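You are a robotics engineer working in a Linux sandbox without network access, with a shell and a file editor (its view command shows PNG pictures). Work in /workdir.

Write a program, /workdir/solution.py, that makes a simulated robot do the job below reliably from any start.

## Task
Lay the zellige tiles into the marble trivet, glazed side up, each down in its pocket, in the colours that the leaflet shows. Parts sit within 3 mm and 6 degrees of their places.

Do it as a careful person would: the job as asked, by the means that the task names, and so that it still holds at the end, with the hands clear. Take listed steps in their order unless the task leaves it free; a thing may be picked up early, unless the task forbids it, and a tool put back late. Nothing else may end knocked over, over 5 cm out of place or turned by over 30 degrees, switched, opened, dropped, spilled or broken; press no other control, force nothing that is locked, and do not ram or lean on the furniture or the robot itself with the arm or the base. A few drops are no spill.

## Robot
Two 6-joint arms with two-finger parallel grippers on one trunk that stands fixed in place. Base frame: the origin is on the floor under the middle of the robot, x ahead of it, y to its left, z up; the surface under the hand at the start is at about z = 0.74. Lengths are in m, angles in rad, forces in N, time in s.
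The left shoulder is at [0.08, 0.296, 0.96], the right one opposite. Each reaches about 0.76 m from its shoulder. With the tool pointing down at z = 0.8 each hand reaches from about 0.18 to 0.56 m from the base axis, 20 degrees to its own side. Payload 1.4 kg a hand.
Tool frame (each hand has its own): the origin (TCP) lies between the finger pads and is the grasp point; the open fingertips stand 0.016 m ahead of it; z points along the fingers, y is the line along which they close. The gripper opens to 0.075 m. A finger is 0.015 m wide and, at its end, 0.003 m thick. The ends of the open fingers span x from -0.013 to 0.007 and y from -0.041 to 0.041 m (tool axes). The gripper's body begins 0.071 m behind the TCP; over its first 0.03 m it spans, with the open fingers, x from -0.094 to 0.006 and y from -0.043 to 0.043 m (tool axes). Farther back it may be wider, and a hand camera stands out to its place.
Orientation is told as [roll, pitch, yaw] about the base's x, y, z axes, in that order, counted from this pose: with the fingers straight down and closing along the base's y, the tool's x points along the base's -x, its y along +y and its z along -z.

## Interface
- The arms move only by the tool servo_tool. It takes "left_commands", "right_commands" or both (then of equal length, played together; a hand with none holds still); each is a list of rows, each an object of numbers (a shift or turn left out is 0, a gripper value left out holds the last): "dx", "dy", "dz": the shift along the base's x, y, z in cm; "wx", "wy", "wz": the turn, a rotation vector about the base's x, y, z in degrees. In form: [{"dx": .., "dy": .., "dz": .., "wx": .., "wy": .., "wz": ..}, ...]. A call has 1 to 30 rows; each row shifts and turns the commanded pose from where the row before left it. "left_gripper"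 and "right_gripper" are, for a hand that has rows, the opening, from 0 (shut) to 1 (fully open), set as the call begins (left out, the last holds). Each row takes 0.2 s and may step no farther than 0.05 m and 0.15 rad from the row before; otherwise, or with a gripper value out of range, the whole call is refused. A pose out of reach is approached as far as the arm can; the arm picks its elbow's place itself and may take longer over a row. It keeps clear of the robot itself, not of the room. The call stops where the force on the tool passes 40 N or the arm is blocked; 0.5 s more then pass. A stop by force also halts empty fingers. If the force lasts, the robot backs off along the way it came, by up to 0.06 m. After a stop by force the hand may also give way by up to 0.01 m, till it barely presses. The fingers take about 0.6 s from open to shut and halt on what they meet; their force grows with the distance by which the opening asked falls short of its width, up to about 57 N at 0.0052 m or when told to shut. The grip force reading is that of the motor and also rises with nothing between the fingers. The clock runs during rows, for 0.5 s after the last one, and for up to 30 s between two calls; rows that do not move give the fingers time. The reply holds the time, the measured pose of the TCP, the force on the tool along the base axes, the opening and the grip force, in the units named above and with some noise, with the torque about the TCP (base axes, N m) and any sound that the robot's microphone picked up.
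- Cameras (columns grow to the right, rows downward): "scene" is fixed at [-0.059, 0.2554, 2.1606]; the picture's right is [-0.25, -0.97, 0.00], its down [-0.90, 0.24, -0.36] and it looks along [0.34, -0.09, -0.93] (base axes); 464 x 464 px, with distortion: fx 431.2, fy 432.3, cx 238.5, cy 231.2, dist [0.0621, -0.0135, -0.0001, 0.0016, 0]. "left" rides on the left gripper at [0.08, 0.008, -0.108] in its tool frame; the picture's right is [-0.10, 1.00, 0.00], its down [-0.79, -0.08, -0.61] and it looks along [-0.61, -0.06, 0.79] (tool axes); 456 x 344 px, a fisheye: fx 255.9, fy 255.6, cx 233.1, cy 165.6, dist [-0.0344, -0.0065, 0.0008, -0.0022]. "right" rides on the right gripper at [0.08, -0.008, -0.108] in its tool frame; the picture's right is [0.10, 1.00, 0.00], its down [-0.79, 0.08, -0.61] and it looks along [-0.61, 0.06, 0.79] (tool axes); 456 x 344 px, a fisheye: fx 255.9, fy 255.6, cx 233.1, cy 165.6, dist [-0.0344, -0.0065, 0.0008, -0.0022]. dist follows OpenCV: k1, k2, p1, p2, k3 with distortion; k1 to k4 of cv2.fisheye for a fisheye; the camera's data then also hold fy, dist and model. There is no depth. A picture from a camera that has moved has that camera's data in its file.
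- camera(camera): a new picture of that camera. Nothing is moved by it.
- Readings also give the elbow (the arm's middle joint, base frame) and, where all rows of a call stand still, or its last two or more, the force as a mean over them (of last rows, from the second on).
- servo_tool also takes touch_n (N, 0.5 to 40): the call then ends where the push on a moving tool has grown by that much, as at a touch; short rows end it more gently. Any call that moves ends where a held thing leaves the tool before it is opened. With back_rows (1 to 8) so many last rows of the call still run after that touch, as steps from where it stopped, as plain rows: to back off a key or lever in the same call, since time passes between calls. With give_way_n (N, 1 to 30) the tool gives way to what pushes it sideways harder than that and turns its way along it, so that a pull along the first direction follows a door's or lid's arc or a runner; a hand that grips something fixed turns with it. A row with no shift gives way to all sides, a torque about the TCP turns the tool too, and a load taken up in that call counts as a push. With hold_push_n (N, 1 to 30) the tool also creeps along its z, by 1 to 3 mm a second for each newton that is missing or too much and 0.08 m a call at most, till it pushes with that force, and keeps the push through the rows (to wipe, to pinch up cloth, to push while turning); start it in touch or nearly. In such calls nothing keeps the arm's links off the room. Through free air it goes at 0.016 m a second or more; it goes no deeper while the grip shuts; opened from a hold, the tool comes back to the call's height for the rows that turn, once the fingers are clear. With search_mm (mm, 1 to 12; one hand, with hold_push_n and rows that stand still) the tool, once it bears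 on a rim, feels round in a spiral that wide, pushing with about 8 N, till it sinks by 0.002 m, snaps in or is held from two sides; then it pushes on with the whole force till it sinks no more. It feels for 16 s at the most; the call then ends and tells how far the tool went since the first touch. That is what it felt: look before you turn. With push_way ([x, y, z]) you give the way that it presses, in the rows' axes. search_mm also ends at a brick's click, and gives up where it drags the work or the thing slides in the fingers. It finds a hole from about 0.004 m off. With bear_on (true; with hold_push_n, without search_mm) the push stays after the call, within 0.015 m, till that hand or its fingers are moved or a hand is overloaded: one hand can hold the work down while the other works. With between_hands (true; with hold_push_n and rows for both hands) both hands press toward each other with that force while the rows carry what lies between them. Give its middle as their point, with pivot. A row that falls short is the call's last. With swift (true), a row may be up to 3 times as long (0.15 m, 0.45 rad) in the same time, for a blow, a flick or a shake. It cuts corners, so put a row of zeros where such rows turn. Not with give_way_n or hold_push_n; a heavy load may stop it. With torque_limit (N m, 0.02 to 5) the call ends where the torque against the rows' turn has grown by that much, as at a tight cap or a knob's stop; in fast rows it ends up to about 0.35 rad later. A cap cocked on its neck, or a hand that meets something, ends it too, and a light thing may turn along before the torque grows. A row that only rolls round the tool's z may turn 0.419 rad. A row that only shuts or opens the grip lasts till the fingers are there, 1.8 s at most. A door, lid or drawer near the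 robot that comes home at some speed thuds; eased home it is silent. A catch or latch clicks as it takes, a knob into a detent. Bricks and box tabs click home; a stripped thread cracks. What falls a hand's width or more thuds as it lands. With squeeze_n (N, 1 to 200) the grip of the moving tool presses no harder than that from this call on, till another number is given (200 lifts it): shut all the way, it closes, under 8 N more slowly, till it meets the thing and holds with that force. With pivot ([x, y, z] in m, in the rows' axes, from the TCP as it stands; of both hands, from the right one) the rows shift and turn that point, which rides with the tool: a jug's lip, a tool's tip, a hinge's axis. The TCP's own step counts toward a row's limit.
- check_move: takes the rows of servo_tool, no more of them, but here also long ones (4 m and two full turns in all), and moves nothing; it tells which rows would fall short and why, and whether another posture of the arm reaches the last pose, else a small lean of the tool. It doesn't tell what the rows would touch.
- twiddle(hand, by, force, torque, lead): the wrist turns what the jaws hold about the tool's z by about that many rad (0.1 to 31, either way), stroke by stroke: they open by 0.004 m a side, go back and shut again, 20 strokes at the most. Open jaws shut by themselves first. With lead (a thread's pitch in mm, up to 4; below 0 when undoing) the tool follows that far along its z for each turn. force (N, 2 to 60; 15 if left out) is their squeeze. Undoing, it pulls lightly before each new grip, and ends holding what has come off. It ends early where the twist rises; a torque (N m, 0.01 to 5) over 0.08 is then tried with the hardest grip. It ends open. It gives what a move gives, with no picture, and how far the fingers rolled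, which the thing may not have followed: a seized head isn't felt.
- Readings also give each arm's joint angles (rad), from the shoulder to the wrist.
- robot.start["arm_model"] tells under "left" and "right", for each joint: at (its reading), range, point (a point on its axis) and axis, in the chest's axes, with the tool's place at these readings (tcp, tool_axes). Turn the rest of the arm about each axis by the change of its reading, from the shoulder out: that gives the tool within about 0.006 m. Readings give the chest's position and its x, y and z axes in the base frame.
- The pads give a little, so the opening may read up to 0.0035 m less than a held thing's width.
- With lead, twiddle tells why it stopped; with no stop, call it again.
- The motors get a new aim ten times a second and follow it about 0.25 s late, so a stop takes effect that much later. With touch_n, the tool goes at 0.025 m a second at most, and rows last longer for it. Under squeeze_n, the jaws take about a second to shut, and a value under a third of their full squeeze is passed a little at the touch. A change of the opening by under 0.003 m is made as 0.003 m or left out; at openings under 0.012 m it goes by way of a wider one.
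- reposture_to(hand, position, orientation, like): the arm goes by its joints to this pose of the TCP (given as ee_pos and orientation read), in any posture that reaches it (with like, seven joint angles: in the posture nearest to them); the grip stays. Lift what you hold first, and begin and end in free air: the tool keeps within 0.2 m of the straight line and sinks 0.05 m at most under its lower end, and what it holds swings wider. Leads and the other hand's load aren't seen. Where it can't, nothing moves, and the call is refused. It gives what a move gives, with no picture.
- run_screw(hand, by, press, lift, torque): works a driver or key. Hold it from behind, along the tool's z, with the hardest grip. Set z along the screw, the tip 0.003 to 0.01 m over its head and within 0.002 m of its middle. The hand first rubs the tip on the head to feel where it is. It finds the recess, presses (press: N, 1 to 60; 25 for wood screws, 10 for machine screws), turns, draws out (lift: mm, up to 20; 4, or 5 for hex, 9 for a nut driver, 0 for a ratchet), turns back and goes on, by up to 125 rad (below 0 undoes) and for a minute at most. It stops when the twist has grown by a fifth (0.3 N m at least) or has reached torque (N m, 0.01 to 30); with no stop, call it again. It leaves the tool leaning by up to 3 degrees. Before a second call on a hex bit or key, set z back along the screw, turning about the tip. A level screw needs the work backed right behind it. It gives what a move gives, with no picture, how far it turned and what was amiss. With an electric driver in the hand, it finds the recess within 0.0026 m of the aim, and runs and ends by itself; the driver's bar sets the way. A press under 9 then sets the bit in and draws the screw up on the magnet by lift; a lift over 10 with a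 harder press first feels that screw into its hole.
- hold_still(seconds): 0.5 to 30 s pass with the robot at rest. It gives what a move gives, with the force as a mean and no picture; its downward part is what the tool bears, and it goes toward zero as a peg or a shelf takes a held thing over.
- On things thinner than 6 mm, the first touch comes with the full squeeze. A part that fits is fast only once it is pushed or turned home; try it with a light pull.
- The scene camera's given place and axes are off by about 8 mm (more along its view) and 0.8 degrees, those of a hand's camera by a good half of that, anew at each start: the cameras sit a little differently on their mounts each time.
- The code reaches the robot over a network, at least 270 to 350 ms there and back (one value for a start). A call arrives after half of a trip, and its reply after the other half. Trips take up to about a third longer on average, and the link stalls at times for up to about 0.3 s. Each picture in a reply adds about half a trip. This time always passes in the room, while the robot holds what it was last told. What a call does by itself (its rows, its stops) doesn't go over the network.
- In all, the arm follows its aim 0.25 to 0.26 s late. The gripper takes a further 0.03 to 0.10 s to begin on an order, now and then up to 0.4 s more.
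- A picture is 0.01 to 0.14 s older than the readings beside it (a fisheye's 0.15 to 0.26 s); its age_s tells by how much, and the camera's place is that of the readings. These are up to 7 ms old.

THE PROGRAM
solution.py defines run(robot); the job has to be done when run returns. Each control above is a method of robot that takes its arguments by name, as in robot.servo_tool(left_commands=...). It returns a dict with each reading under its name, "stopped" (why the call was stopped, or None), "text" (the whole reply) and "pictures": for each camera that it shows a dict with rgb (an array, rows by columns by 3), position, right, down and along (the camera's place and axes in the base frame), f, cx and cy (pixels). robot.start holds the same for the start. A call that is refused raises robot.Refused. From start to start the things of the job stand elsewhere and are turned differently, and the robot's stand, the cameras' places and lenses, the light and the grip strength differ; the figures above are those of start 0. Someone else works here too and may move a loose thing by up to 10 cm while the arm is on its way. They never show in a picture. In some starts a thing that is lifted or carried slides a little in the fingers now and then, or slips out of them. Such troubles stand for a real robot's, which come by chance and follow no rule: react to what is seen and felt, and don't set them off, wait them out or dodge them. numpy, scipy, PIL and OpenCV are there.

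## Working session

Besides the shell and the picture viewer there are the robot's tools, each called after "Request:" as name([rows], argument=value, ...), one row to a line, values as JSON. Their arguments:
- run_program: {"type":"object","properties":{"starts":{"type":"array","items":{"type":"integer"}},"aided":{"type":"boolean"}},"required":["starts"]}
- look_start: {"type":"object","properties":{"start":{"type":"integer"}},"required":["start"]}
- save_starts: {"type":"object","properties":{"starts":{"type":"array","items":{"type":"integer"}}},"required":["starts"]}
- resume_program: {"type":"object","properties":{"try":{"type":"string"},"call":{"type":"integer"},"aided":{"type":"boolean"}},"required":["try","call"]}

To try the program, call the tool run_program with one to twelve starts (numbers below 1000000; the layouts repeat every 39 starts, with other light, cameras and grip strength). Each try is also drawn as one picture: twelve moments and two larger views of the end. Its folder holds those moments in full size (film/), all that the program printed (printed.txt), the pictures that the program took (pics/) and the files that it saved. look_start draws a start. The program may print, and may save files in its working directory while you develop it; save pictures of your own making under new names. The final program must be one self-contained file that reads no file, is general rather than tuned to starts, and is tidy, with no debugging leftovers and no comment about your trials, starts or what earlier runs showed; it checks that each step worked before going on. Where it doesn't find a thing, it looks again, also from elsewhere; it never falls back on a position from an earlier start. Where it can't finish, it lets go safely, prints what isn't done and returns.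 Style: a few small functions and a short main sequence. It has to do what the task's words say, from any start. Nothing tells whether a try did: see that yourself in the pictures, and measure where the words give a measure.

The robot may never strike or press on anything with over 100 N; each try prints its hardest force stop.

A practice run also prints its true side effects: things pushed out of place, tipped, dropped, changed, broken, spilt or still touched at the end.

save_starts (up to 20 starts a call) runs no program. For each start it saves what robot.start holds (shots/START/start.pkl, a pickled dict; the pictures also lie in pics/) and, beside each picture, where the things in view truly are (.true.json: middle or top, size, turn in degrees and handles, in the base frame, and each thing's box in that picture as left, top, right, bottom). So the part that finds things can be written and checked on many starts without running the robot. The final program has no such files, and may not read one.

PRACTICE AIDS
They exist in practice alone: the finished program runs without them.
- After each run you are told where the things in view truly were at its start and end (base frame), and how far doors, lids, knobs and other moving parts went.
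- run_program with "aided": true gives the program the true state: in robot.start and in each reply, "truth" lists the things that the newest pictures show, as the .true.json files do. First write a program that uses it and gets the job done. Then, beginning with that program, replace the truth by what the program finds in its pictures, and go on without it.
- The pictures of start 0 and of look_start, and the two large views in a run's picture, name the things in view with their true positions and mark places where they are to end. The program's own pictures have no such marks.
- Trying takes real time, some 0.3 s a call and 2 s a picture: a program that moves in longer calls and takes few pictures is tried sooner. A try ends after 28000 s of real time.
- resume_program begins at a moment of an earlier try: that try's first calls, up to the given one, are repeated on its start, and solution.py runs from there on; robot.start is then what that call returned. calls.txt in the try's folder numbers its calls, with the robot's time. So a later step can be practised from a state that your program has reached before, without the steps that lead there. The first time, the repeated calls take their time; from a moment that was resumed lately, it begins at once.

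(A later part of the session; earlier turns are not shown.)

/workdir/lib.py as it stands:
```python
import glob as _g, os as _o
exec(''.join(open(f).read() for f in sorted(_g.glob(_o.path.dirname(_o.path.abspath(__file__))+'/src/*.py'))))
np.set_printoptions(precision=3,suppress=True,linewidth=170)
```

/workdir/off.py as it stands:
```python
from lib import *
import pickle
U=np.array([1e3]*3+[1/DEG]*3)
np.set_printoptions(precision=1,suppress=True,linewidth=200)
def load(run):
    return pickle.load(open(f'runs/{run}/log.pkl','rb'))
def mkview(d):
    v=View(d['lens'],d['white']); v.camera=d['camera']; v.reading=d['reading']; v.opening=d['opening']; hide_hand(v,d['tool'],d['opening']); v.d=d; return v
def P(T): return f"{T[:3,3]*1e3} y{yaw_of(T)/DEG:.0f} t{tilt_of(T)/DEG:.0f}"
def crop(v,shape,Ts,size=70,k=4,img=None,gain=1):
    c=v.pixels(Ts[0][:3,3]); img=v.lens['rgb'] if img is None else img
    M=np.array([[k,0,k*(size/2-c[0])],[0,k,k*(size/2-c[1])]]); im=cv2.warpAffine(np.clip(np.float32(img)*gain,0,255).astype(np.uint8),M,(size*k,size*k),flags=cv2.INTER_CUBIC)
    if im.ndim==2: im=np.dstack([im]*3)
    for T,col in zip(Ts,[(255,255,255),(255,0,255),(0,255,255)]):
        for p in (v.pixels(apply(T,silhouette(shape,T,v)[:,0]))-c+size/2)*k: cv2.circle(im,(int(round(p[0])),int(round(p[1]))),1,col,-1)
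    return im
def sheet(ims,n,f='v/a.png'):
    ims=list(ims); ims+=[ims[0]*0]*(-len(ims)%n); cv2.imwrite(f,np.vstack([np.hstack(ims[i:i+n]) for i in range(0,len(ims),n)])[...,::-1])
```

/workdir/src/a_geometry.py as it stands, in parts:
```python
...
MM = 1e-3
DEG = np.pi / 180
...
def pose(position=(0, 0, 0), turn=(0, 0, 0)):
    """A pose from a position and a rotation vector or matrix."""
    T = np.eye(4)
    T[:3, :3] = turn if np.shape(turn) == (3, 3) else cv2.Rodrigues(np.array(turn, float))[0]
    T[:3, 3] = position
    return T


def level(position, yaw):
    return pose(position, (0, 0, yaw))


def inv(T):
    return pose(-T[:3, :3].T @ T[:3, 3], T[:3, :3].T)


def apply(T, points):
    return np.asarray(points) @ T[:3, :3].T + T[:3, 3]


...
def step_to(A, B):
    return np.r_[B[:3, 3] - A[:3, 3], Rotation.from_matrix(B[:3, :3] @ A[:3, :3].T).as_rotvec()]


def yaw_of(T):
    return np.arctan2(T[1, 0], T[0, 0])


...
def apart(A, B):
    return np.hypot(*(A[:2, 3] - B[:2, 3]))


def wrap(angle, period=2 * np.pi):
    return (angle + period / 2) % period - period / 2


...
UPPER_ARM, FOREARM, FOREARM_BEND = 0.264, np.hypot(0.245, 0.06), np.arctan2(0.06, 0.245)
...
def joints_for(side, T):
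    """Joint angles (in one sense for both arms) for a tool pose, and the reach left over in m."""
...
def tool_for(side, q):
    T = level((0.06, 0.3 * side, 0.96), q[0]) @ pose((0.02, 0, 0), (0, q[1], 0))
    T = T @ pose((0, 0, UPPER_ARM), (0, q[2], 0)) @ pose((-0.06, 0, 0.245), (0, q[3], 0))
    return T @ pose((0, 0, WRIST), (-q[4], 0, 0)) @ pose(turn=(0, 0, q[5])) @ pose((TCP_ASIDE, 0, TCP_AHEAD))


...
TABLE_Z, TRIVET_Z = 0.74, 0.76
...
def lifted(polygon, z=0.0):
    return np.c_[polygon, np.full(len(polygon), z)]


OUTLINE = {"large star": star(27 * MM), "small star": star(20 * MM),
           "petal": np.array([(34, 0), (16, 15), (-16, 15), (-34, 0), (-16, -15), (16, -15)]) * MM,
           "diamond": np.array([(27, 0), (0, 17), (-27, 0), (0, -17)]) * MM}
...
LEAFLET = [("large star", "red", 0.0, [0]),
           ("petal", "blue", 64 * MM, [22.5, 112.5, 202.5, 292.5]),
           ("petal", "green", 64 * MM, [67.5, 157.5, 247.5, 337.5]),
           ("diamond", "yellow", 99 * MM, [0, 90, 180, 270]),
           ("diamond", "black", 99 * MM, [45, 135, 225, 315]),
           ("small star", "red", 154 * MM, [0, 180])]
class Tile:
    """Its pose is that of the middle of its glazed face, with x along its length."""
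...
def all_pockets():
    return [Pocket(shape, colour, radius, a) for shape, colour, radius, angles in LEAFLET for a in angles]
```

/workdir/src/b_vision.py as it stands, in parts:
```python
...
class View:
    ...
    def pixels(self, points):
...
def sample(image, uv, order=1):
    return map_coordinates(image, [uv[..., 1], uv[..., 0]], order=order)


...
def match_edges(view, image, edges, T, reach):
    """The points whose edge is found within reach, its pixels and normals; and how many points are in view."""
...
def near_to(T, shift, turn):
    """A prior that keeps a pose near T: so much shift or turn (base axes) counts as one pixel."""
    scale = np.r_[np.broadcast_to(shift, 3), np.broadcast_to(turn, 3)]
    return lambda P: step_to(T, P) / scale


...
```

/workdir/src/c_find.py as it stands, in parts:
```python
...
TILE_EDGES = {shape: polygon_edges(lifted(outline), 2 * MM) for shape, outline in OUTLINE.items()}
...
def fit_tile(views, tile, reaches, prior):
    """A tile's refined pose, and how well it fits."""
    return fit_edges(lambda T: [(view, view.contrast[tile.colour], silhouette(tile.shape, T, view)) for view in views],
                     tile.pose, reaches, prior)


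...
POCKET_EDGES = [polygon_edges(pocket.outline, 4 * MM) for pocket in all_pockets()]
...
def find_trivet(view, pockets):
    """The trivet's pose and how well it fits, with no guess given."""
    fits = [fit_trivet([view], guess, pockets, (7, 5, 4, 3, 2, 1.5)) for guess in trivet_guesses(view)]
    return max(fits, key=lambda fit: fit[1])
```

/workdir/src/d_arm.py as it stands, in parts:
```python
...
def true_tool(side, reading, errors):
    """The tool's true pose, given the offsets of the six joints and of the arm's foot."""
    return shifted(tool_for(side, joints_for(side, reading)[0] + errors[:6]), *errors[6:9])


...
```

Request:
run_program(starts=[0,11,14,21,30,31,37,38], aided=true)

```text
start 0: the program ran to its end; ended at 351 s after 119 calls; force stops 0; side effects: none; picture: runs/017_start0/film.png
truly, at the start (base frame, m): marble trivet middle [0.51, 0.13, 0.75], turned -78.0 degrees; large star tile middle [0.465, 0.511, 0.756], turned 96.0 degrees; petal tile middle [0.373, 0.588, 0.756], turned -47.0 degrees; diamond tile middle [0.412, 0.413, 0.756], turned -95.0 degrees; petal tile middle [0.533, 0.6, 0.756], turned -90.0 degrees; diamond tile middle [0.533, -0.24, 0.756], turned -87.0 degrees; petal tile middle [0.296, 0.409, 0.748], turned 50.0 degrees; diamond tile middle [0.465, -0.14, 0.756], turned -87.0 degrees; petal tile middle [0.533, 0.4, 0.756], turned -93.0 degrees; diamond tile middle [0.465, 0.6, 0.756], turned -87.0 degrees; petal tile middle [0.465, -0.24, 0.756], turned -93.0 degrees; diamond tile middle [0.465, -0.34, 0.756], turned -90.0 degrees; petal tile middle [0.533, -0.14, 0.756], turned -90.0 degrees; diamond tile middle [0.465, 0.4, 0.756], turned -90.0 degrees; petal tile middle [0.301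, -0.182, 0.748], turned -171.0 degrees; diamond tile middle [0.533, 0.5, 0.756], turned -87.0 degrees
truly, at the end (base frame, m): marble trivet middle [0.51, 0.13, 0.75], turned -78.0 degrees; large star tile middle [0.465, 0.511, 0.756], turned 96.0 degrees; petal tile middle [0.373, 0.588, 0.756], turned -47.0 degrees; diamond tile middle [0.412, 0.413, 0.756], turned -95.0 degrees; petal tile middle [0.533, 0.6, 0.756], turned -90.0 degrees; diamond tile middle [0.533, -0.24, 0.756], turned -87.0 degrees; petal tile middle [0.296, 0.409, 0.748], turned 50.0 degrees; diamond tile middle [0.465, -0.14, 0.756], turned -87.0 degrees; petal tile middle [0.533, 0.4, 0.756], turned -93.0 degrees; diamond tile middle [0.465, 0.6, 0.756], turned -87.0 degrees; petal tile middle [0.465, -0.24, 0.756], turned -93.0 degrees; diamond tile middle [0.465, -0.34, 0.756], turned -90.0 degrees; petal tile middle [0.533, -0.14, 0.756], turned -90.0 degrees; diamond tile middle [0.465, 0.4, 0.756], turned -90.0 degrees; petal tile middle [0.301, -0.182, 0.748], turned -171.0 degrees; diamond tile middle [0.533, 0.5, 0.756], turned -87.0 degrees

start 11: the program ran to its end; ended at 368 s after 120 calls; force stops 0; side effects: none; picture: runs/017_start11/film.png
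truly, at the start (base frame, m): marble trivet middle [0.51, 0.03, 0.75], turned -78.0 degrees; large star tile middle [0.465, 0.4, 0.756], turned -93.0 degrees; petal tile middle [0.363, 0.492, 0.756], turned -180.0 degrees; diamond tile middle [0.348, 0.386, 0.752], turned -131.0 degrees; petal tile middle [0.533, 0.5, 0.756], turned -90.0 degrees; diamond tile middle [0.533, -0.34, 0.756], turned -87.0 degrees; petal tile middle [0.299, 0.306, 0.748], turned -152.0 degrees; diamond tile middle [0.465, -0.24, 0.756], turned -87.0 degrees; petal tile middle [0.533, 0.3, 0.756], turned -93.0 degrees; diamond tile middle [0.439, 0.493, 0.756], turned 75.0 degrees; petal tile middle [0.457, -0.32, 0.756], turned -59.0 degrees; diamond tile middle [0.468, -0.472, 0.756], turned 131.0 degrees; petal tile middle [0.533, -0.24, 0.756], turned -90.0 degrees; diamond tile middle [0.446, 0.282, 0.756], turned 25.0 degrees; petal tile middle [0.317, -0.248, 0.748], turned -51.0 degrees; diamond tile middle [0.533, 0.4, 0.756], turned -87.0 degrees
truly, at the end (base frame, m): marble trivet middle [0.51, 0.03, 0.75], turned -78.0 degrees; large star tile middle [0.465, 0.4, 0.756], turned -93.0 degrees; petal tile middle [0.363, 0.492, 0.756], turned -180.0 degrees; diamond tile middle [0.348, 0.386, 0.752], turned -131.0 degrees; petal tile middle [0.533, 0.5, 0.756], turned -90.0 degrees; diamond tile middle [0.533, -0.34, 0.756], turned -87.0 degrees; petal tile middle [0.299, 0.306, 0.748], turned -152.0 degrees; diamond tile middle [0.465, -0.24, 0.756], turned -87.0 degrees; petal tile middle [0.533, 0.3, 0.756], turned -93.0 degrees; diamond tile middle [0.439, 0.493, 0.756], turned 75.0 degrees; petal tile middle [0.457, -0.32, 0.756], turned -59.0 degrees; diamond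 tile middle [0.468, -0.472, 0.756], turned 131.0 degrees; petal tile middle [0.533, -0.24, 0.756], turned -90.0 degrees; diamond tile middle [0.446, 0.282, 0.756], turned 25.0 degrees; petal tile middle [0.317, -0.248, 0.748], turned -51.0 degrees; diamond tile middle [0.533, 0.4, 0.756], turned -87.0 degrees

start 14: the program ran to its end; ended at 367 s after 124 calls; force stops 0; side effects: none; picture: runs/017_start14/film.png
truly, at the start (base frame, m): marble trivet middle [0.51, 0.03, 0.75], turned -78.0 degrees; large star tile middle [0.309, 0.409, 0.748], turned 4.0 degrees; petal tile middle [0.397, 0.5, 0.756], turned -93.0 degrees; diamond tile middle [0.467, 0.377, 0.756], turned -86.0 degrees; petal tile middle [0.533, 0.5, 0.756], turned -90.0 degrees; diamond tile middle [0.533, -0.34, 0.756], turned -87.0 degrees; petal tile middle [0.284, 0.283, 0.748], turned 10.0 degrees; diamond tile middle [0.465, -0.24, 0.756], turned -87.0 degrees; petal tile middle [0.533, 0.3, 0.756], turned -93.0 degrees; diamond tile middle [0.465, 0.5, 0.756], turned -87.0 degrees; petal tile middle [0.465, -0.34, 0.756], turned -93.0 degrees; diamond tile middle [0.465, -0.44, 0.756], turned -90.0 degrees; petal tile middle [0.533, -0.24, 0.756], turned -90.0 degrees; diamond tile middle [0.465, 0.3, 0.756], turned -90.0 degrees; petal tile middle [0.36, -0.309, 0.755], turned -56.0 degrees; diamond tile middle [0.52, 0.393, 0.756], turned 79.0 degrees
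truly, at the end (base frame, m): marble trivet middle [0.51, 0.03, 0.75], turned -78.0 degrees; large star tile middle [0.309, 0.409, 0.748], turned 4.0 degrees; petal tile middle [0.397, 0.5, 0.756], turned -93.0 degrees; diamond tile middle [0.467, 0.377, 0.756], turned -86.0 degrees; petal tile middle [0.533, 0.5, 0.756], turned -90.0 degrees; diamond tile middle [0.533, -0.34, 0.756], turned -87.0 degrees; petal tile middle [0.319, 0.221, 0.748], turned 17.0 degrees; diamond tile middle [0.465, -0.24, 0.756], turned -87.0 degrees; petal tile middle [0.533, 0.3, 0.756], turned -93.0 degrees; diamond tile middle [0.465, 0.5, 0.756], turned -87.0 degrees; petal tile middle [0.465, -0.34, 0.756], turned -93.0 degrees; diamond tile middle [0.465, -0.44, 0.756], turned -90.0 degrees; petal tile middle [0.533, -0.24, 0.756], turned -90.0 degrees; diamond tile middle [0.465, 0.3, 0.756], turned -90.0 degrees; petal tile middle [0.36, -0.309, 0.755], turned -56.0 degrees; diamond tile middle [0.52, 0.393, 0.756], turned 79.0 degrees

start 21: the program ran to its end; ended at 336 s after 113 calls; force stops 0; side effects: none; picture: runs/017_start21/film.png
truly, at the start (base frame, m): marble trivet middle [0.601, 0.114, 0.75], turned -5.0 degrees; large star tile middle [0.291, 0.472, 0.748], turned -28.0 degrees; petal tile middle [0.579, 0.489, 0.756], turned -77.0 degrees; diamond tile middle [0.433, 0.503, 0.756], turned -93.0 degrees; petal tile middle [0.438, 0.605, 0.756], turned -33.0 degrees; diamond tile middle [0.577, -0.227, 0.756], turned 43.0 degrees; petal tile middle [0.402, 0.412, 0.754], turned 11.0 degrees; diamond tile middle [0.515, -0.14, 0.756], turned -87.0 degrees; petal tile middle [0.583, 0.4, 0.756], turned -93.0 degrees; diamond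 tile middle [0.543, 0.576, 0.756], turned -75.0 degrees; petal tile middle [0.515, -0.24, 0.756], turned -93.0 degrees; diamond tile middle [0.515, -0.34, 0.756], turned -90.0 degrees; petal tile middle [0.583, -0.14, 0.756], turned -90.0 degrees; diamond tile middle [0.519, 0.473, 0.756], turned -83.0 degrees; petal tile middle [0.357, -0.144, 0.748], turned -45.0 degrees; diamond tile middle [0.518, 0.338, 0.754], turned 140.0 degrees
truly, at the end (base frame, m): marble trivet middle [0.601, 0.114, 0.75], turned -5.0 degrees; large star tile middle [0.291, 0.472, 0.748], turned -28.0 degrees; petal tile middle [0.579, 0.489, 0.756], turned -77.0 degrees; diamond tile middle [0.433, 0.503, 0.756], turned -93.0 degrees; petal tile middle [0.438, 0.605, 0.756], turned -33.0 degrees; diamond tile middle [0.577, -0.227, 0.756], turned 43.0 degrees; petal tile middle [0.402, 0.412, 0.754], turned 11.0 degrees; diamond tile middle [0.515, -0.14, 0.756], turned -87.0 degrees; petal tile middle [0.583, 0.4, 0.756], turned -93.0 degrees; diamond tile middle [0.543, 0.576, 0.756], turned -75.0 degrees; petal tile middle [0.515, -0.24, 0.756], turned -93.0 degrees; diamond tile middle [0.515, -0.34, 0.756], turned -90.0 degrees; petal tile middle [0.583, -0.14, 0.756], turned -90.0 degrees; diamond tile middle [0.519, 0.473, 0.756], turned -83.0 degrees; petal tile middle [0.357, -0.144, 0.748], turned -45.0 degrees; diamond tile middle [0.518, 0.338, 0.754], turned 140.0 degrees

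start 30: the program ran to its end; ended at 344 s after 113 calls; force stops 0; side effects: none; picture: runs/017_start30/film.png
truly, at the start (base frame, m): marble trivet middle [0.49, -0.098, 0.75], turned -9.0 degrees; large star tile middle [0.3, 0.224, 0.748], turned -170.0 degrees; petal tile middle [0.404, 0.42, 0.754], turned -3.0 degrees; diamond tile middle [0.336, 0.308, 0.748], turned 122.0 degrees; petal tile middle [0.583, 0.4, 0.756], turned -90.0 degrees; diamond tile middle [0.573, -0.435, 0.756], turned 5.0 degrees; petal tile middle [0.447, 0.2, 0.756], turned -87.0 degrees; diamond tile middle [0.503, -0.361, 0.756], turned 1.0 degrees; petal tile middle [0.524, 0.129, 0.753], turned 36.0 degrees; diamond tile middle [0.5, 0.409, 0.756], turned -57.0 degrees; petal tile middle [0.507, -0.452, 0.756], turned -90.0 degrees; diamond tile middle [0.515, -0.54, 0.756], turned -90.0 degrees; petal tile middle [0.583, -0.34, 0.756], turned -90.0 degrees; diamond tile middle [0.525, 0.21, 0.756], turned 60.0 degrees; petal tile middle [0.343, -0.379, 0.748], turned -171.0 degrees; diamond tile middle [0.566, 0.313, 0.756], turned -20.0 degrees
truly, at the end (base frame, m): marble trivet middle [0.49, -0.098, 0.75], turned -9.0 degrees; large star tile middle [0.3, 0.224, 0.748], turned -170.0 degrees; petal tile middle [0.404, 0.42, 0.754], turned -3.0 degrees; diamond tile middle [0.336, 0.308, 0.748], turned 122.0 degrees; petal tile middle [0.583, 0.4, 0.756], turned -90.0 degrees; diamond tile middle [0.573, -0.435, 0.756], turned 5.0 degrees; petal tile middle [0.447, 0.2, 0.756], turned -87.0 degrees; diamond tile middle [0.503, -0.361, 0.756], turned 1.0 degrees; petal tile middle [0.524, 0.129, 0.753], turned 36.0 degrees; diamond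 tile middle [0.5, 0.409, 0.756], turned -57.0 degrees; petal tile middle [0.507, -0.452, 0.756], turned -90.0 degrees; diamond tile middle [0.515, -0.54, 0.756], turned -90.0 degrees; petal tile middle [0.583, -0.34, 0.756], turned -90.0 degrees; diamond tile middle [0.525, 0.21, 0.756], turned 60.0 degrees; petal tile middle [0.343, -0.379, 0.748], turned -171.0 degrees; diamond tile middle [0.566, 0.313, 0.756], turned -20.0 degrees

start 31: the program ran to its end; ended at 366 s after 119 calls; force stops 0; side effects: none; picture: runs/017_start31/film.png
truly, at the start (base frame, m): marble trivet middle [0.51, -0.07, 0.75], turned -78.0 degrees; large star tile middle [0.318, 0.202, 0.748], turned -6.0 degrees; petal tile middle [0.381, 0.391, 0.756], turned -101.0 degrees; diamond tile middle [0.358, 0.303, 0.754], turned 88.0 degrees; petal tile middle [0.533, 0.4, 0.756], turned -90.0 degrees; diamond tile middle [0.533, -0.44, 0.756], turned -87.0 degrees; petal tile middle [0.428, 0.278, 0.756], turned 140.0 degrees; diamond tile middle [0.465, -0.34, 0.756], turned -87.0 degrees; petal tile middle [0.533, 0.2, 0.756], turned -93.0 degrees; diamond tile middle [0.465, 0.4, 0.756], turned -87.0 degrees; petal tile middle [0.465, -0.44, 0.756], turned -93.0 degrees; diamond tile middle [0.466, -0.573, 0.756], turned -71.0 degrees; petal tile middle [0.533, -0.34, 0.756], turned -90.0 degrees; diamond tile middle [0.406, 0.186, 0.756], turned -20.0 degrees; petal tile middle [0.383, -0.425, 0.756], turned 180.0 degrees; diamond tile middle [0.533, 0.3, 0.756], turned -87.0 degrees
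truly, at the end (base frame, m): marble trivet middle [0.51, -0.07, 0.75], turned -78.0 degrees; large star tile middle [0.318, 0.202, 0.748], turned -6.0 degrees; petal tile middle [0.381, 0.391, 0.756], turned -101.0 degrees; diamond tile middle [0.358, 0.303, 0.754], turned 88.0 degrees; petal tile middle [0.533, 0.4, 0.756], turned -90.0 degrees; diamond tile middle [0.533, -0.44, 0.756], turned -87.0 degrees; petal tile middle [0.428, 0.278, 0.756], turned 140.0 degrees; diamond tile middle [0.465, -0.34, 0.756], turned -87.0 degrees; petal tile middle [0.484, 0.221, 0.756], turned -96.0 degrees; diamond tile middle [0.465, 0.4, 0.756], turned -87.0 degrees; petal tile middle [0.465, -0.44, 0.756], turned -93.0 degrees; diamond tile middle [0.466, -0.573, 0.756], turned -71.0 degrees; petal tile middle [0.533, -0.34, 0.756], turned -90.0 degrees; diamond tile middle [0.406, 0.186, 0.756], turned -20.0 degrees; petal tile middle [0.383, -0.425, 0.756], turned 180.0 degrees; diamond tile middle [0.533, 0.3, 0.756], turned -87.0 degrees

start 37: the program ran to its end; ended at 377 s after 122 calls; force stops 0; side effects: none; picture: runs/017_start37/film.png
truly, at the start (base frame, m): marble trivet middle [0.51, 0.03, 0.75], turned -78.0 degrees; large star tile middle [0.465, 0.4, 0.756], turned -93.0 degrees; petal tile middle [0.376, 0.496, 0.756], turned 15.0 degrees; diamond tile middle [0.346, 0.281, 0.754], turned -83.0 degrees; petal tile middle [0.533, 0.5, 0.756], turned -90.0 degrees; diamond tile middle [0.533, -0.34, 0.756], turned -87.0 degrees; petal tile middle [0.265, 0.319, 0.748], turned -85.0 degrees; diamond tile middle [0.465, -0.24, 0.756], turned -87.0 degrees; petal tile middle [0.533, 0.3, 0.756], turned -93.0 degrees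; diamond tile middle [0.465, 0.5, 0.756], turned -87.0 degrees; petal tile middle [0.465, -0.34, 0.756], turned -93.0 degrees; diamond tile middle [0.465, -0.44, 0.756], turned -90.0 degrees; petal tile middle [0.533, -0.24, 0.756], turned -90.0 degrees; diamond tile middle [0.457, 0.309, 0.756], turned 84.0 degrees; petal tile middle [0.304, -0.243, 0.748], turned -169.0 degrees; diamond tile middle [0.533, 0.4, 0.756], turned -87.0 degrees
truly, at the end (base frame, m): marble trivet middle [0.51, 0.03, 0.75], turned -78.0 degrees; large star tile middle [0.465, 0.4, 0.756], turned -93.0 degrees; petal tile middle [0.376, 0.496, 0.756], turned 15.0 degrees; diamond tile middle [0.346, 0.281, 0.754], turned -83.0 degrees; petal tile middle [0.533, 0.5, 0.756], turned -90.0 degrees; diamond tile middle [0.533, -0.34, 0.756], turned -87.0 degrees; petal tile middle [0.265, 0.319, 0.748], turned -85.0 degrees; diamond tile middle [0.465, -0.24, 0.756], turned -87.0 degrees; petal tile middle [0.533, 0.3, 0.756], turned -93.0 degrees; diamond tile middle [0.465, 0.5, 0.756], turned -87.0 degrees; petal tile middle [0.465, -0.34, 0.756], turned -93.0 degrees; diamond tile middle [0.465, -0.44, 0.756], turned -90.0 degrees; petal tile middle [0.533, -0.24, 0.756], turned -90.0 degrees; diamond tile middle [0.457, 0.309, 0.756], turned 84.0 degrees; petal tile middle [0.304, -0.243, 0.748], turned -169.0 degrees; diamond tile middle [0.533, 0.4, 0.756], turned -87.0 degrees

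start 38: the program ran to its end; ended at 380 s after 121 calls; force stops 0; side effects: none; picture: runs/017_start38/film.png
truly, at the start (base frame, m): marble trivet middle [0.51, 0.13, 0.75], turned -78.0 degrees; large star tile middle [0.222, 0.452, 0.748], turned -102.0 degrees; petal tile middle [0.354, 0.575, 0.754], turned 167.0 degrees; diamond tile middle [0.439, 0.516, 0.756], turned 147.0 degrees; petal tile middle [0.533, 0.6, 0.756], turned -90.0 degrees; diamond tile middle [0.533, -0.24, 0.756], turned -87.0 degrees; petal tile middle [0.353, 0.405, 0.754], turned -46.0 degrees; diamond tile middle [0.465, -0.14, 0.756], turned -87.0 degrees; petal tile middle [0.516, 0.407, 0.756], turned 80.0 degrees; diamond tile middle [0.474, 0.608, 0.756], turned 91.0 degrees; petal tile middle [0.465, -0.24, 0.756], turned -93.0 degrees; diamond tile middle [0.465, -0.34, 0.756], turned -90.0 degrees; petal tile middle [0.533, -0.14, 0.756], turned -90.0 degrees; diamond tile middle [0.434, 0.394, 0.756], turned -22.0 degrees; petal tile middle [0.291, -0.168, 0.748], turned -70.0 degrees; diamond tile middle [0.533, 0.5, 0.756], turned -87.0 degrees
truly, at the end (base frame, m): marble trivet middle [0.51, 0.13, 0.75], turned -78.0 degrees; large star tile middle [0.222, 0.452, 0.748], turned -102.0 degrees; petal tile middle [0.354, 0.575, 0.754], turned 167.0 degrees; diamond tile middle [0.439, 0.516, 0.756], turned 147.0 degrees; petal tile middle [0.533, 0.6, 0.756], turned -90.0 degrees; diamond tile middle [0.533, -0.24, 0.756], turned -87.0 degrees; petal tile middle [0.353, 0.405, 0.754], turned -46.0 degrees; diamond tile middle [0.465, -0.14, 0.756], turned -87.0 degrees; petal tile middle [0.516, 0.407, 0.756], turned 80.0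 degrees; diamond tile middle [0.474, 0.608, 0.756], turned 91.0 degrees; petal tile middle [0.465, -0.24, 0.756], turned -93.0 degrees; diamond tile middle [0.465, -0.34, 0.756], turned -90.0 degrees; petal tile middle [0.533, -0.14, 0.756], turned -90.0 degrees; diamond tile middle [0.434, 0.394, 0.756], turned -22.0 degrees; petal tile middle [0.291, -0.168, 0.748], turned -70.0 degrees; diamond tile middle [0.533, 0.5, 0.756], turned -87.0 degrees
```

```bash
cd /workdir && cat >> off.py <<'E'
_load=load
def load(run):
    L,V=_load(run)
    for d in V:
        if d['lens']['rgb'].ndim!=3: d['lens']['rgb']=cv2.imdecode(d['lens']['rgb'],1)
    return L,V
DATA=['016_start28']+[f'017_start{s}' for s in (0,11,14,21,30,31,37,38)]
def true_trivet(d):
    t=[t for t in d['truth'] if 'trivet' in t['name']][0]; return level(np.array(t['centre'])+(0,0,.01),t['yaw']*DEG)
E
cat > cal8.py <<'E'
from off import *
from multiprocessing import Pool
def job(run):
    _,V=load(run); W0=true_trivet(V[0]); out={}
    for side in (1,-1):
        last=[d for d in V if d['side']==side][-1]; mount=inv(last['tool'])@last['camera']; obs=[]; tags=[]; extra=[]
        for i,d in enumerate(V):
            if d['side']!=side or i==0: continue
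            d['tool']=true_tool(side,d['reading'],np.zeros(9)) if d['tag']=='cal' else d['tool']; d['camera']=d['tool']@mount
            v=mkview(d)
            if np.linalg.norm(v.camera[:3,3]-W0[:3,3])>.42: continue
            T,sh=find_trivet(v,all_pockets())
            if abs(wrap(yaw_of(T)-yaw_of(W0)))>2: T=T@level((0,0,0),np.pi)
            n=len(match_edges(v,v.grey,np.concatenate(POCKET_EDGES),T,1.5)[1])
            if sh>.85 and n>250 and apart(T,W0)<.05 and abs(wrap(yaw_of(T)-yaw_of(W0)))<.3:
                obs.append((joints_for(side,d['reading'])[0],inv(v.camera)@T)); tags.append(d['tag']); extra.append((i,joints_for(side,d['told'])[0],d['force'],d['torque'],n))
        out[run,side]=dict(obs=obs,mount=mount,W=W0,tags=tags,extra=extra)
    return out
D={}
for o in Pool(2).map(job,DATA): D.update(o)
pickle.dump(D,open('cal8.pkl','wb'))
print([''.join(t[0] for t in d['tags']) for d in D.values()])
E
time python3 cal8.py; b=off,const,hand,yaw; python3 cal7.py cal8.pkl $b $b,tilt $b,tilt,sag $b,tilt,sag,scale $b,sag,scale $b,tilt,sag,scale,camt $b,tilt,sag,scale,gain $b,tilt,sag,scale,grav $b,tilt,sag,scale,links
```

```text
['ccccccsscwwwww', 'cccccsscwwww', 'ccccccsswwwww', 'ccccccsswwwww', 'ccccccssccwwwww', 'ccccccsswwwww', 'ccccccsswwwww', 'ccccccsswwwww', 'ccccccscwwwww', 'ccccccswwwww', 'ccccccswwwww', 'cccccssccwwww', 'ccccccsswwwww', 'cccccsswwwww', 'ccccccsswwwww', 'ccccccsswwwww', 'ccccccsswwwww', 'cccccsswwwww']
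['off', 'const', 'hand', 'yaw'] [1.16 1.22 1.22 0.27 0.25 0.15]
    L [-0.15] [0.61]  R [-1.42] [0.61]
['off', 'const', 'hand', 'yaw', 'tilt'] [1.03 1.02 0.53 0.13 0.14 0.14]
    L [ 0.38 -1.4 ] [0.28 0.53]  R [-0.47 -1.57] [0.38 0.45]
['off', 'const', 'hand', 'yaw', 'tilt', 'sag'] [0.76 0.89 0.45 0.1  0.11 0.13]
    L [0.09 0.04 0.71 1.62] [0.02 0.21 0.21 1.05]  R [ 0.05 -0.07  0.79  1.27] [0.02 0.19 0.32 1.13]
['off', 'const', 'hand', 'yaw', 'tilt', 'sag', 'scale'] [0.73 0.85 0.46 0.09 0.09 0.13]
    L [0.22] [0.36]  R [0.29] [0.33]
['off', 'const', 'hand', 'yaw', 'sag', 'scale'] [0.85 1.07 1.11 0.25 0.2  0.15]
    L [0.29] [0.42]  R [0.31] [0.3]
['off', 'const', 'hand', 'yaw', 'tilt', 'sag', 'scale', 'camt'] [0.69 0.81 0.45 0.08 0.08 0.13]
    L [ 0.11 -0.12 -0.04] [0.43 0.57 0.92]  R [ 0.8   0.77 -0.12] [0.77 0.95 1.32]
['off', 'const', 'hand', 'yaw', 'tilt', 'sag', 'scale', 'gain'] [0.65 0.81 0.44 0.08 0.08 0.12]
    L [-0.29 -0.35  0.03 -0.07 -0.01 -0.02] [0.23 0.69 0.45 0.4  0.87 0.06]  R [-0.38 -0.44  0.13  0.63 -0.88 -0.13] [0.31 0.59 0.54 0.76 1.02 0.11]
['off', 'const', 'hand', 'yaw', 'tilt', 'sag', 'scale', 'grav'] [0.72 0.81 0.46 0.09 0.09 0.13]
    L [0.08 0.16 0.13 0.3 ] [0.42 0.56 0.13 0.24]  R [0.48 0.29 0.19 0.03] [0.25 0.63 0.16 0.08]
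['off', 'const', 'hand', 'yaw', 'tilt', 'sag', 'scale', 'links'] [0.69 0.83 0.45 0.09 0.08 0.13]
    L [-0.19 -0.61 -0.05] [1.33 1.69 0.72]  R [-0.7  -0.56 -0.07] [1.44 0.89 1.19]
real	0m36.111s
user	1m2.803s
sys	0m1.668s
```

```bash
cd /workdir && cat > cal9.py <<'E'
from off import *
import sys
D=pickle.load(open('cal8.pkl','rb'))
def sagged(q,k):
    p=q[1]+q[2]+q[3]; reach=UPPER_ARM*np.sin(q[1])+FOREARM*np.sin(q[1]+q[2]-FOREARM_BEND)
    return q+np.array([0,k[0]*(reach-.3),0,k[1]*np.sin(p),-k[2]*np.sin(q[4])*np.cos(p),0])
def model(side,q,e,k):
    foot=np.array([.06,.3*side,.96])
    return pose(foot+e[6:9],(*e[9:11],0))@pose(-foot)@tool_for(side,sagged(q,k)+e[:6])
def calib(run,tags,k,tilt=1,hand=.4,ts=.005,W=None):
    ds={side:D[run,side] for side in (1,-1)}; W0=ds[1]['W']
    mean={s:np.r_[np.zeros(9),.004*s*tilt,-.015*tilt,0,0] for s in ds}
    spread=np.array([2*DEG]*6+[6*MM,6*MM,3*MM]+[ts if tilt else 1e-6]*2+[hand*DEG]*2)
    def mis(p):
        T=level((*p[:2],TRIVET_Z),p[2]); R=[]
        for (s,d),e in zip(ds.items(),p[3:].reshape(2,-1)):
            R+=[np.ravel([step_to(T,model(s,q,e,k)@pose(turn=(*e[11:],0))@d['mount']@seen)/([MM]*3+[.15*DEG]*3) for (q,seen),t,x in zip(d['obs'],d['tags'],d['extra']) if t in tags]),(e-mean[s])/spread]
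        return np.concatenate(R)
    p=least_squares(mis,np.r_[W0[:2,3],yaw_of(W0),mean[1],mean[-1]],x_scale=np.r_[MM,MM,DEG,spread,spread],max_nfev=8).x
    W=level((*p[:2],TRIVET_Z),p[2]); E=dict(zip(ds,p[3:].reshape(2,-1)))
    return W,E,lambda s,q:model(s,q,E[s],k)@pose(turn=(*E[s][11:],0))@ds[s]['mount']
if __name__=='__main__':
  np.set_printoptions(precision=2)
  for k,tilt in [((0,0,0),0),((0,0,0),1),((.02,.0125,.01),1),((0,.0125,0),1),((.02,.0125,0),1),((.03,.02,.01),1)]:
    R=[];EE=[]
    for run in DATA:
        W,E,cam=calib(run,['cal'],k,tilt); EE+=[E[1],E[-1]]
        R+=[step_to(W,cam(s,q)@seen)*U for s in (1,-1) for (q,seen),t in zip(D[run,s]['obs'],D[run,s]['tags']) if t!='cal']
    R=np.array(R); print(k,tilt,'rms',np.sqrt((R**2).mean(0)),'mean',R.mean(0))
  EE=np.array(EE)*np.r_[[1/DEG]*6,[1e3]*3,[1/DEG]*4]
  for s in (0,1): print(EE[s::2].mean(0),'\n   ',EE[s::2].std(0))
E
time python3 cal9.py
```

```text
(0, 0, 0) 0 rms [1.84 1.72 2.35 0.31 0.26 0.17] mean [ 0.24  0.02 -1.17  0.07  0.08 -0.  ]
(0, 0, 0) 1 rms [1.62 1.35 0.88 0.18 0.19 0.15] mean [ 0.35  0.08 -0.15  0.04 -0.03  0.02]
(0.02, 0.0125, 0.01) 1 rms [1.47 1.41 1.03 0.22 0.19 0.17] mean [-0.01  0.06 -0.18  0.05 -0.    0.02]
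(0, 0.0125, 0) 1 rms [1.44 1.27 0.93 0.16 0.15 0.15] mean [ 0.11  0.03 -0.26  0.04 -0.    0.02]
(0.02, 0.0125, 0) 1 rms [1.37 1.24 0.87 0.17 0.15 0.15] mean [ 0.01  0.03 -0.13  0.04 -0.01  0.02]
(0.03, 0.02, 0.01) 1 rms [1.57 1.42 1.08 0.23 0.2  0.17] mean [-0.21  0.03 -0.18  0.05  0.01  0.02]
[-0.94 -0.27  0.09 -0.45 -0.27 -0.67 -1.47  1.72 -2.44  0.43 -0.5   0.13  0.18] 
    [0.72 0.26 0.4  1.34 1.25 1.64 1.08 1.19 0.87 0.22 0.19 0.06 0.1 ]
[-0.7  -0.15  0.64  1.74  0.    1.45  1.47 -1.72 -2.19 -0.54 -0.6  -0.2   0.21] 
    [0.67 0.27 0.45 1.77 1.38 2.46 1.08 1.19 1.59 0.15 0.18 0.08 0.07]
real	0m19.900s
user	0m19.334s
sys	0m0.079s
```

```bash
cd /workdir && cat > cl1.py <<'E'
from cal9 import *
def calibrated(run,k=(0,0,0)):
    _,V=load(run); W,E,cam=calib(run,['cal'],k); G=true_trivet(V[0])@inv(W)
    out=[]
    for d in V:
        s=d['side']; d['camera']=G@cam(s,joints_for(s,d['reading'])[0]); d['tool']=d['camera']@inv(D[run,s]['mount'])
        d['white']=[x for x in V if x['side']==s][-1]['white']; out.append(d)
    return out
def shape_of(t): return 'petal' if 'petal' in t['name'] else 'diamond' if 'diamond' in t['name'] else 'large star'
if __name__=='__main__':
  np.set_printoptions(precision=1)
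  for k in [(0,0,0),(.02,.0125,0)]:
    ims=[];R=[];C=[]
    for run in DATA:
      for d in calibrated(run,k):
        if d['tag']!='close': continue
        t=d['tile']; v=mkview(d); sh=shape_of(t)
        if t['tilt']>2: continue
        T0=level((*t['centre'][:2],.757 if t['centre'][2]<.75 else .765),t['yaw']*DEG)
        fits=[(fit_tile([v],Tile(sh,c,T0),(8,5,3,2,1.5),near_to(T0,5*MM,10*DEG)),c) for s_,c,_,_ in LEAFLET if s_==sh]
        def inside(c):
            uv=v.pixels(apply(T0,TILE_EDGES[sh][:,0]*.6)); return np.median(sample(v.contrast[c],uv))
        (T,share),c=max(fits,key=lambda f:f[0][1])
        F,_=fit_tile([v],Tile(sh,c,T0),(8,5,3,2,1.5),near_to(T0,(5*MM,5*MM,.01*MM),(.01*DEG,.01*DEG,10*DEG)))
        R.append(np.r_[step_to(T0,T)*U,share,step_to(T0,F)[[0,1,5]]*U[[0,1,5]]]); C.append((c,sh))
        ims.append(crop(v,sh,[T],size=130,k=2))
    R=np.array(R); print(k,len(R))
    for c in sorted(set(C)):
        r=R[[x==c for x in C]]; print(c,len(r),'med',np.median(r,0),'std',r.std(0),'minshare',r[:,6].min().round(2))
  sheet(ims[:35],7)
E
python3 cl1.py
```

```text
(0, 0, 0) 65
('black', 'diamond') 16 med [ 1.3  1.6 -3.4 -1.2  0.2 -0.3  1.   0.1  0.3 -0.2] std [ 2.5  3.5  1.7  8.5 10.8  0.9  0.1  1.8  1.9  1. ] minshare 0.77
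('blue', 'petal') 22 med [ 1.4  0.8 -5.7  0.1  1.7 -0.   0.9 -0.   0.3  0. ] std [2.5 5.3 3.3 5.7 3.7 1.  0.3 1.4 2.4 1.4] minshare 0.0
('green', 'petal') 6 med [ 1.5  5.  -5.9 -0.9 -0.2  0.   1.   1.4  0.6  0.4] std [1.1 4.3 1.1 3.3 3.6 0.5 0.1 1.3 2.5 1.6] minshare 0.82
('red', 'large star') 3 med [ 0.5  1.3 -3.3  0.6 -0.2  0.5  0.8 -1.   1.1  0.6] std [1.8 0.8 1.5 1.2 0.8 0.6 0.1 0.8 0.6 0.2] minshare 0.62
('yellow', 'diamond') 18 med [ 2.4 -1.  -4.1 -0.6 -2.6  0.5  0.9  0.6  0.6  0.9] std [ 2.5  4.3  2.5 11.  12.9  2.4  0.1  1.9  2.9  1.3] minshare 0.68
(0.02, 0.0125, 0) 65
('black', 'diamond') 16 med [ 1.6  1.5 -3.1 -0.9  0.3 -0.4  1.   0.4  0.4 -0.2] std [ 2.5  3.5  1.6  8.5 10.8  0.9  0.1  1.7  1.7  1. ] minshare 0.77
('blue', 'petal') 22 med [ 1.6  0.8 -5.2  0.4  1.6  0.   0.9  0.5  0.   0.1] std [2.6 5.2 3.2 5.5 3.3 1.  0.3 1.6 2.3 1.1] minshare 0.0
('green', 'petal') 6 med [ 1.6  5.  -5.6 -0.8  0.1 -0.2  1.   1.3  0.1 -0.6] std [1.5 4.2 1.1 3.5 3.6 0.3 0.  1.4 1.7 1.6] minshare 0.92
('red', 'large star') 3 med [ 1.3  0.9 -3.1  0.5 -0.6  0.5  0.8 -0.5  0.7  0.5] std [1.5 0.9 1.4 1.1 0.4 0.6 0.1 0.7 0.4 0.2] minshare 0.62
('yellow', 'diamond') 18 med [ 2.4 -1.1 -4.1 -1.4 -3.1  0.5  0.9  0.3  0.5  0.9] std [ 2.5  4.1  2.2 10.4 12.   2.2  0.1  1.8  2.9  1.3] minshare 0.68
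```

View /workdir/v/a.png

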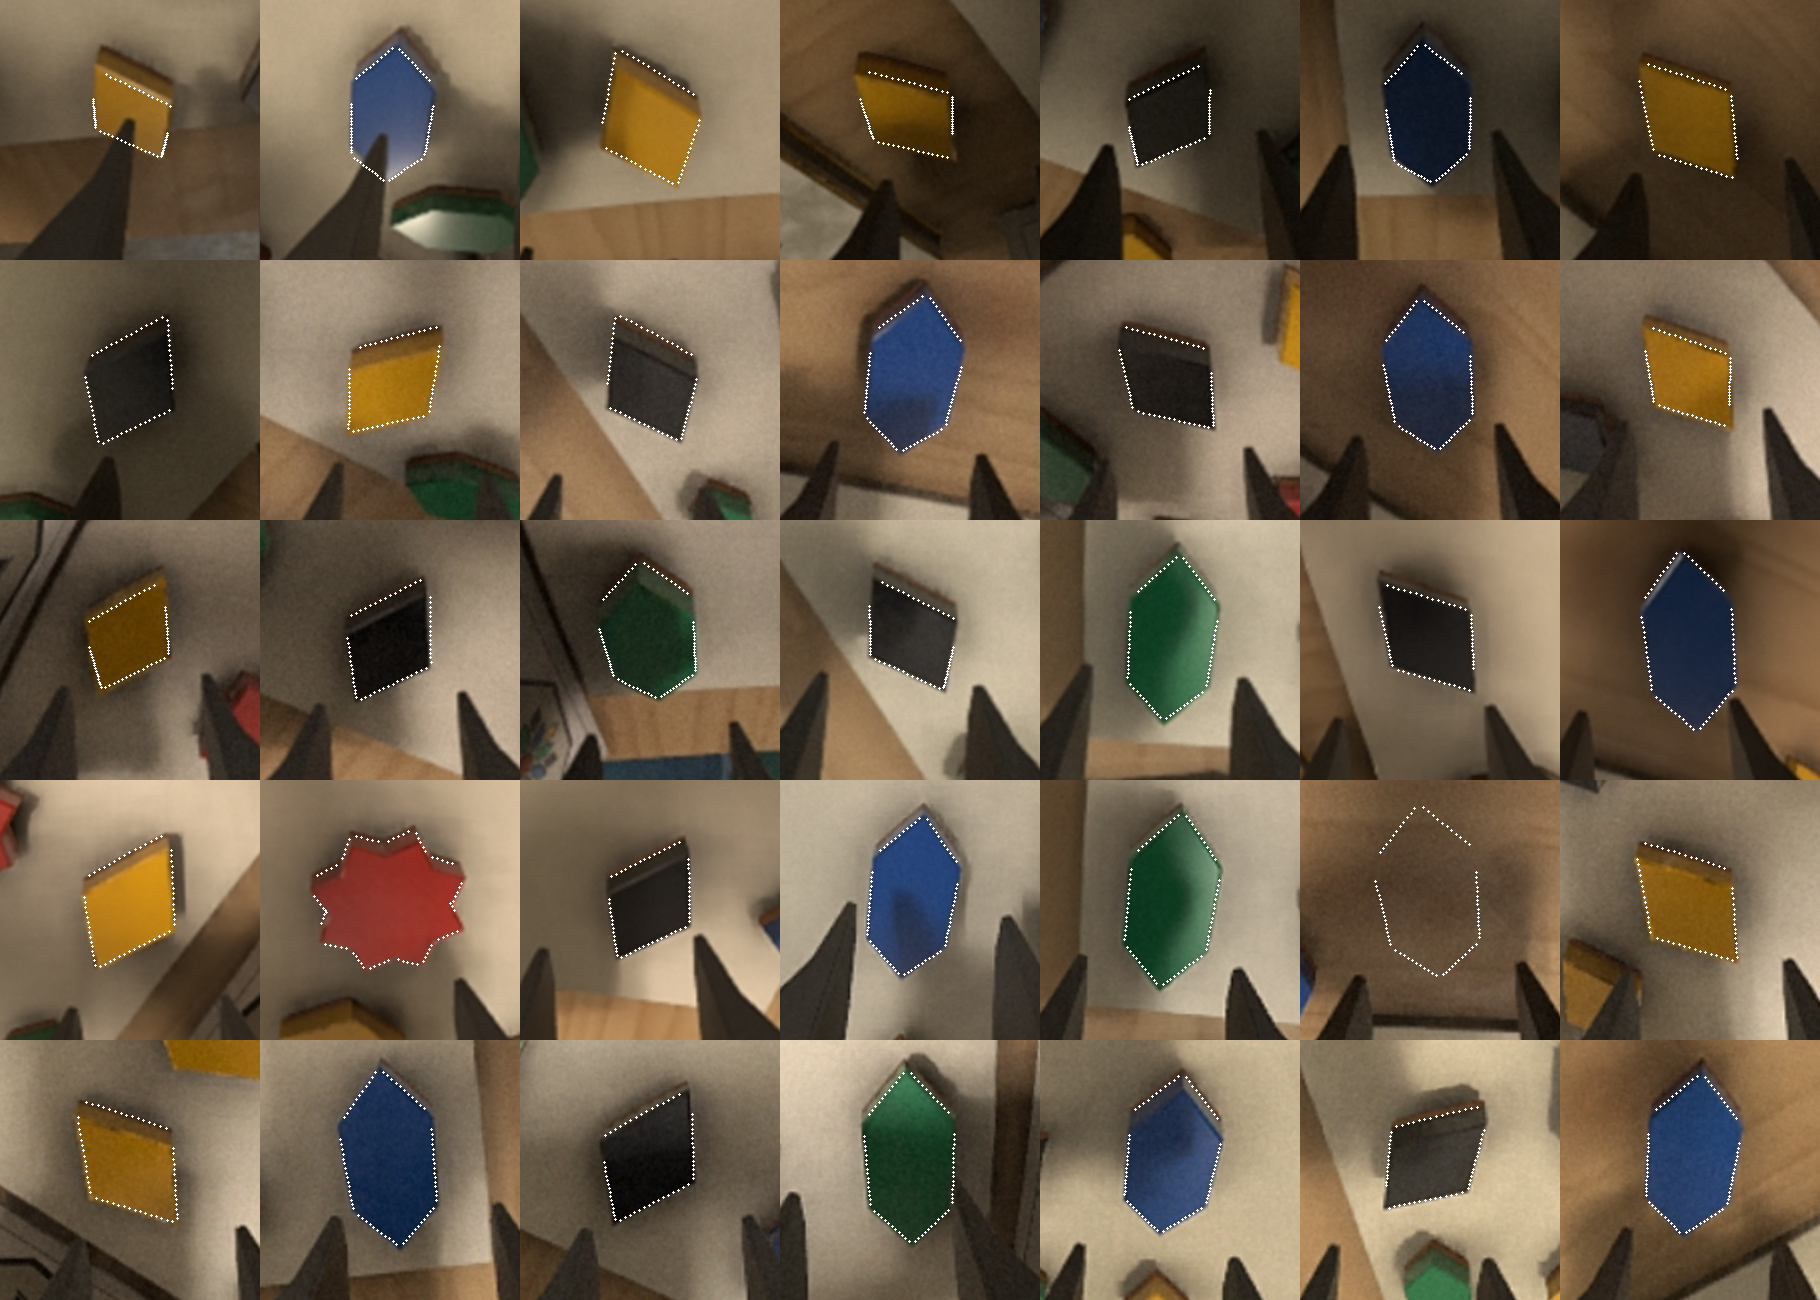

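```bash
cd /workdir && cat > cl2.py <<'E'
from cl1 import *
ims=[]
for run in DATA:
  for d in calibrated(run,(.02,.0125,0)):
    if d['tag']!='close' or d['tile']['tilt']>2: continue
    t=d['tile']; v=mkview(d); sh=shape_of(t)
    T0=level((*t['centre'][:2],.757 if t['centre'][2]<.75 else .765),t['yaw']*DEG)
    c=v.pixels(T0[:3,3]-(0,0,.005)); k=5; size=100
    M=np.array([[k,0,k*(size/2-c[0])],[0,k,k*(size/2-c[1])]]); im=cv2.warpAffine((255*(np.float32(v.lens['rgb'])/255)**.6).astype(np.uint8),M,(size*k,size*k),flags=cv2.INTER_CUBIC)
    for z,col in ((0,(255,255,255)),(-.010,(0,255,255)),(-.017,(255,0,255))):
        for p in (v.pixels(apply(T0,lifted(OUTLINE[sh],z)))-c+size/2)*k: cv2.circle(im,(int(round(p[0])),int(round(p[1]))),2,col,-1)
    ims.append(im)
sheet([ims[i] for i in (0,1,8,9,16,21,22,32,33)],3)
E
python3 cl2.py
```

```text
(no output)
```

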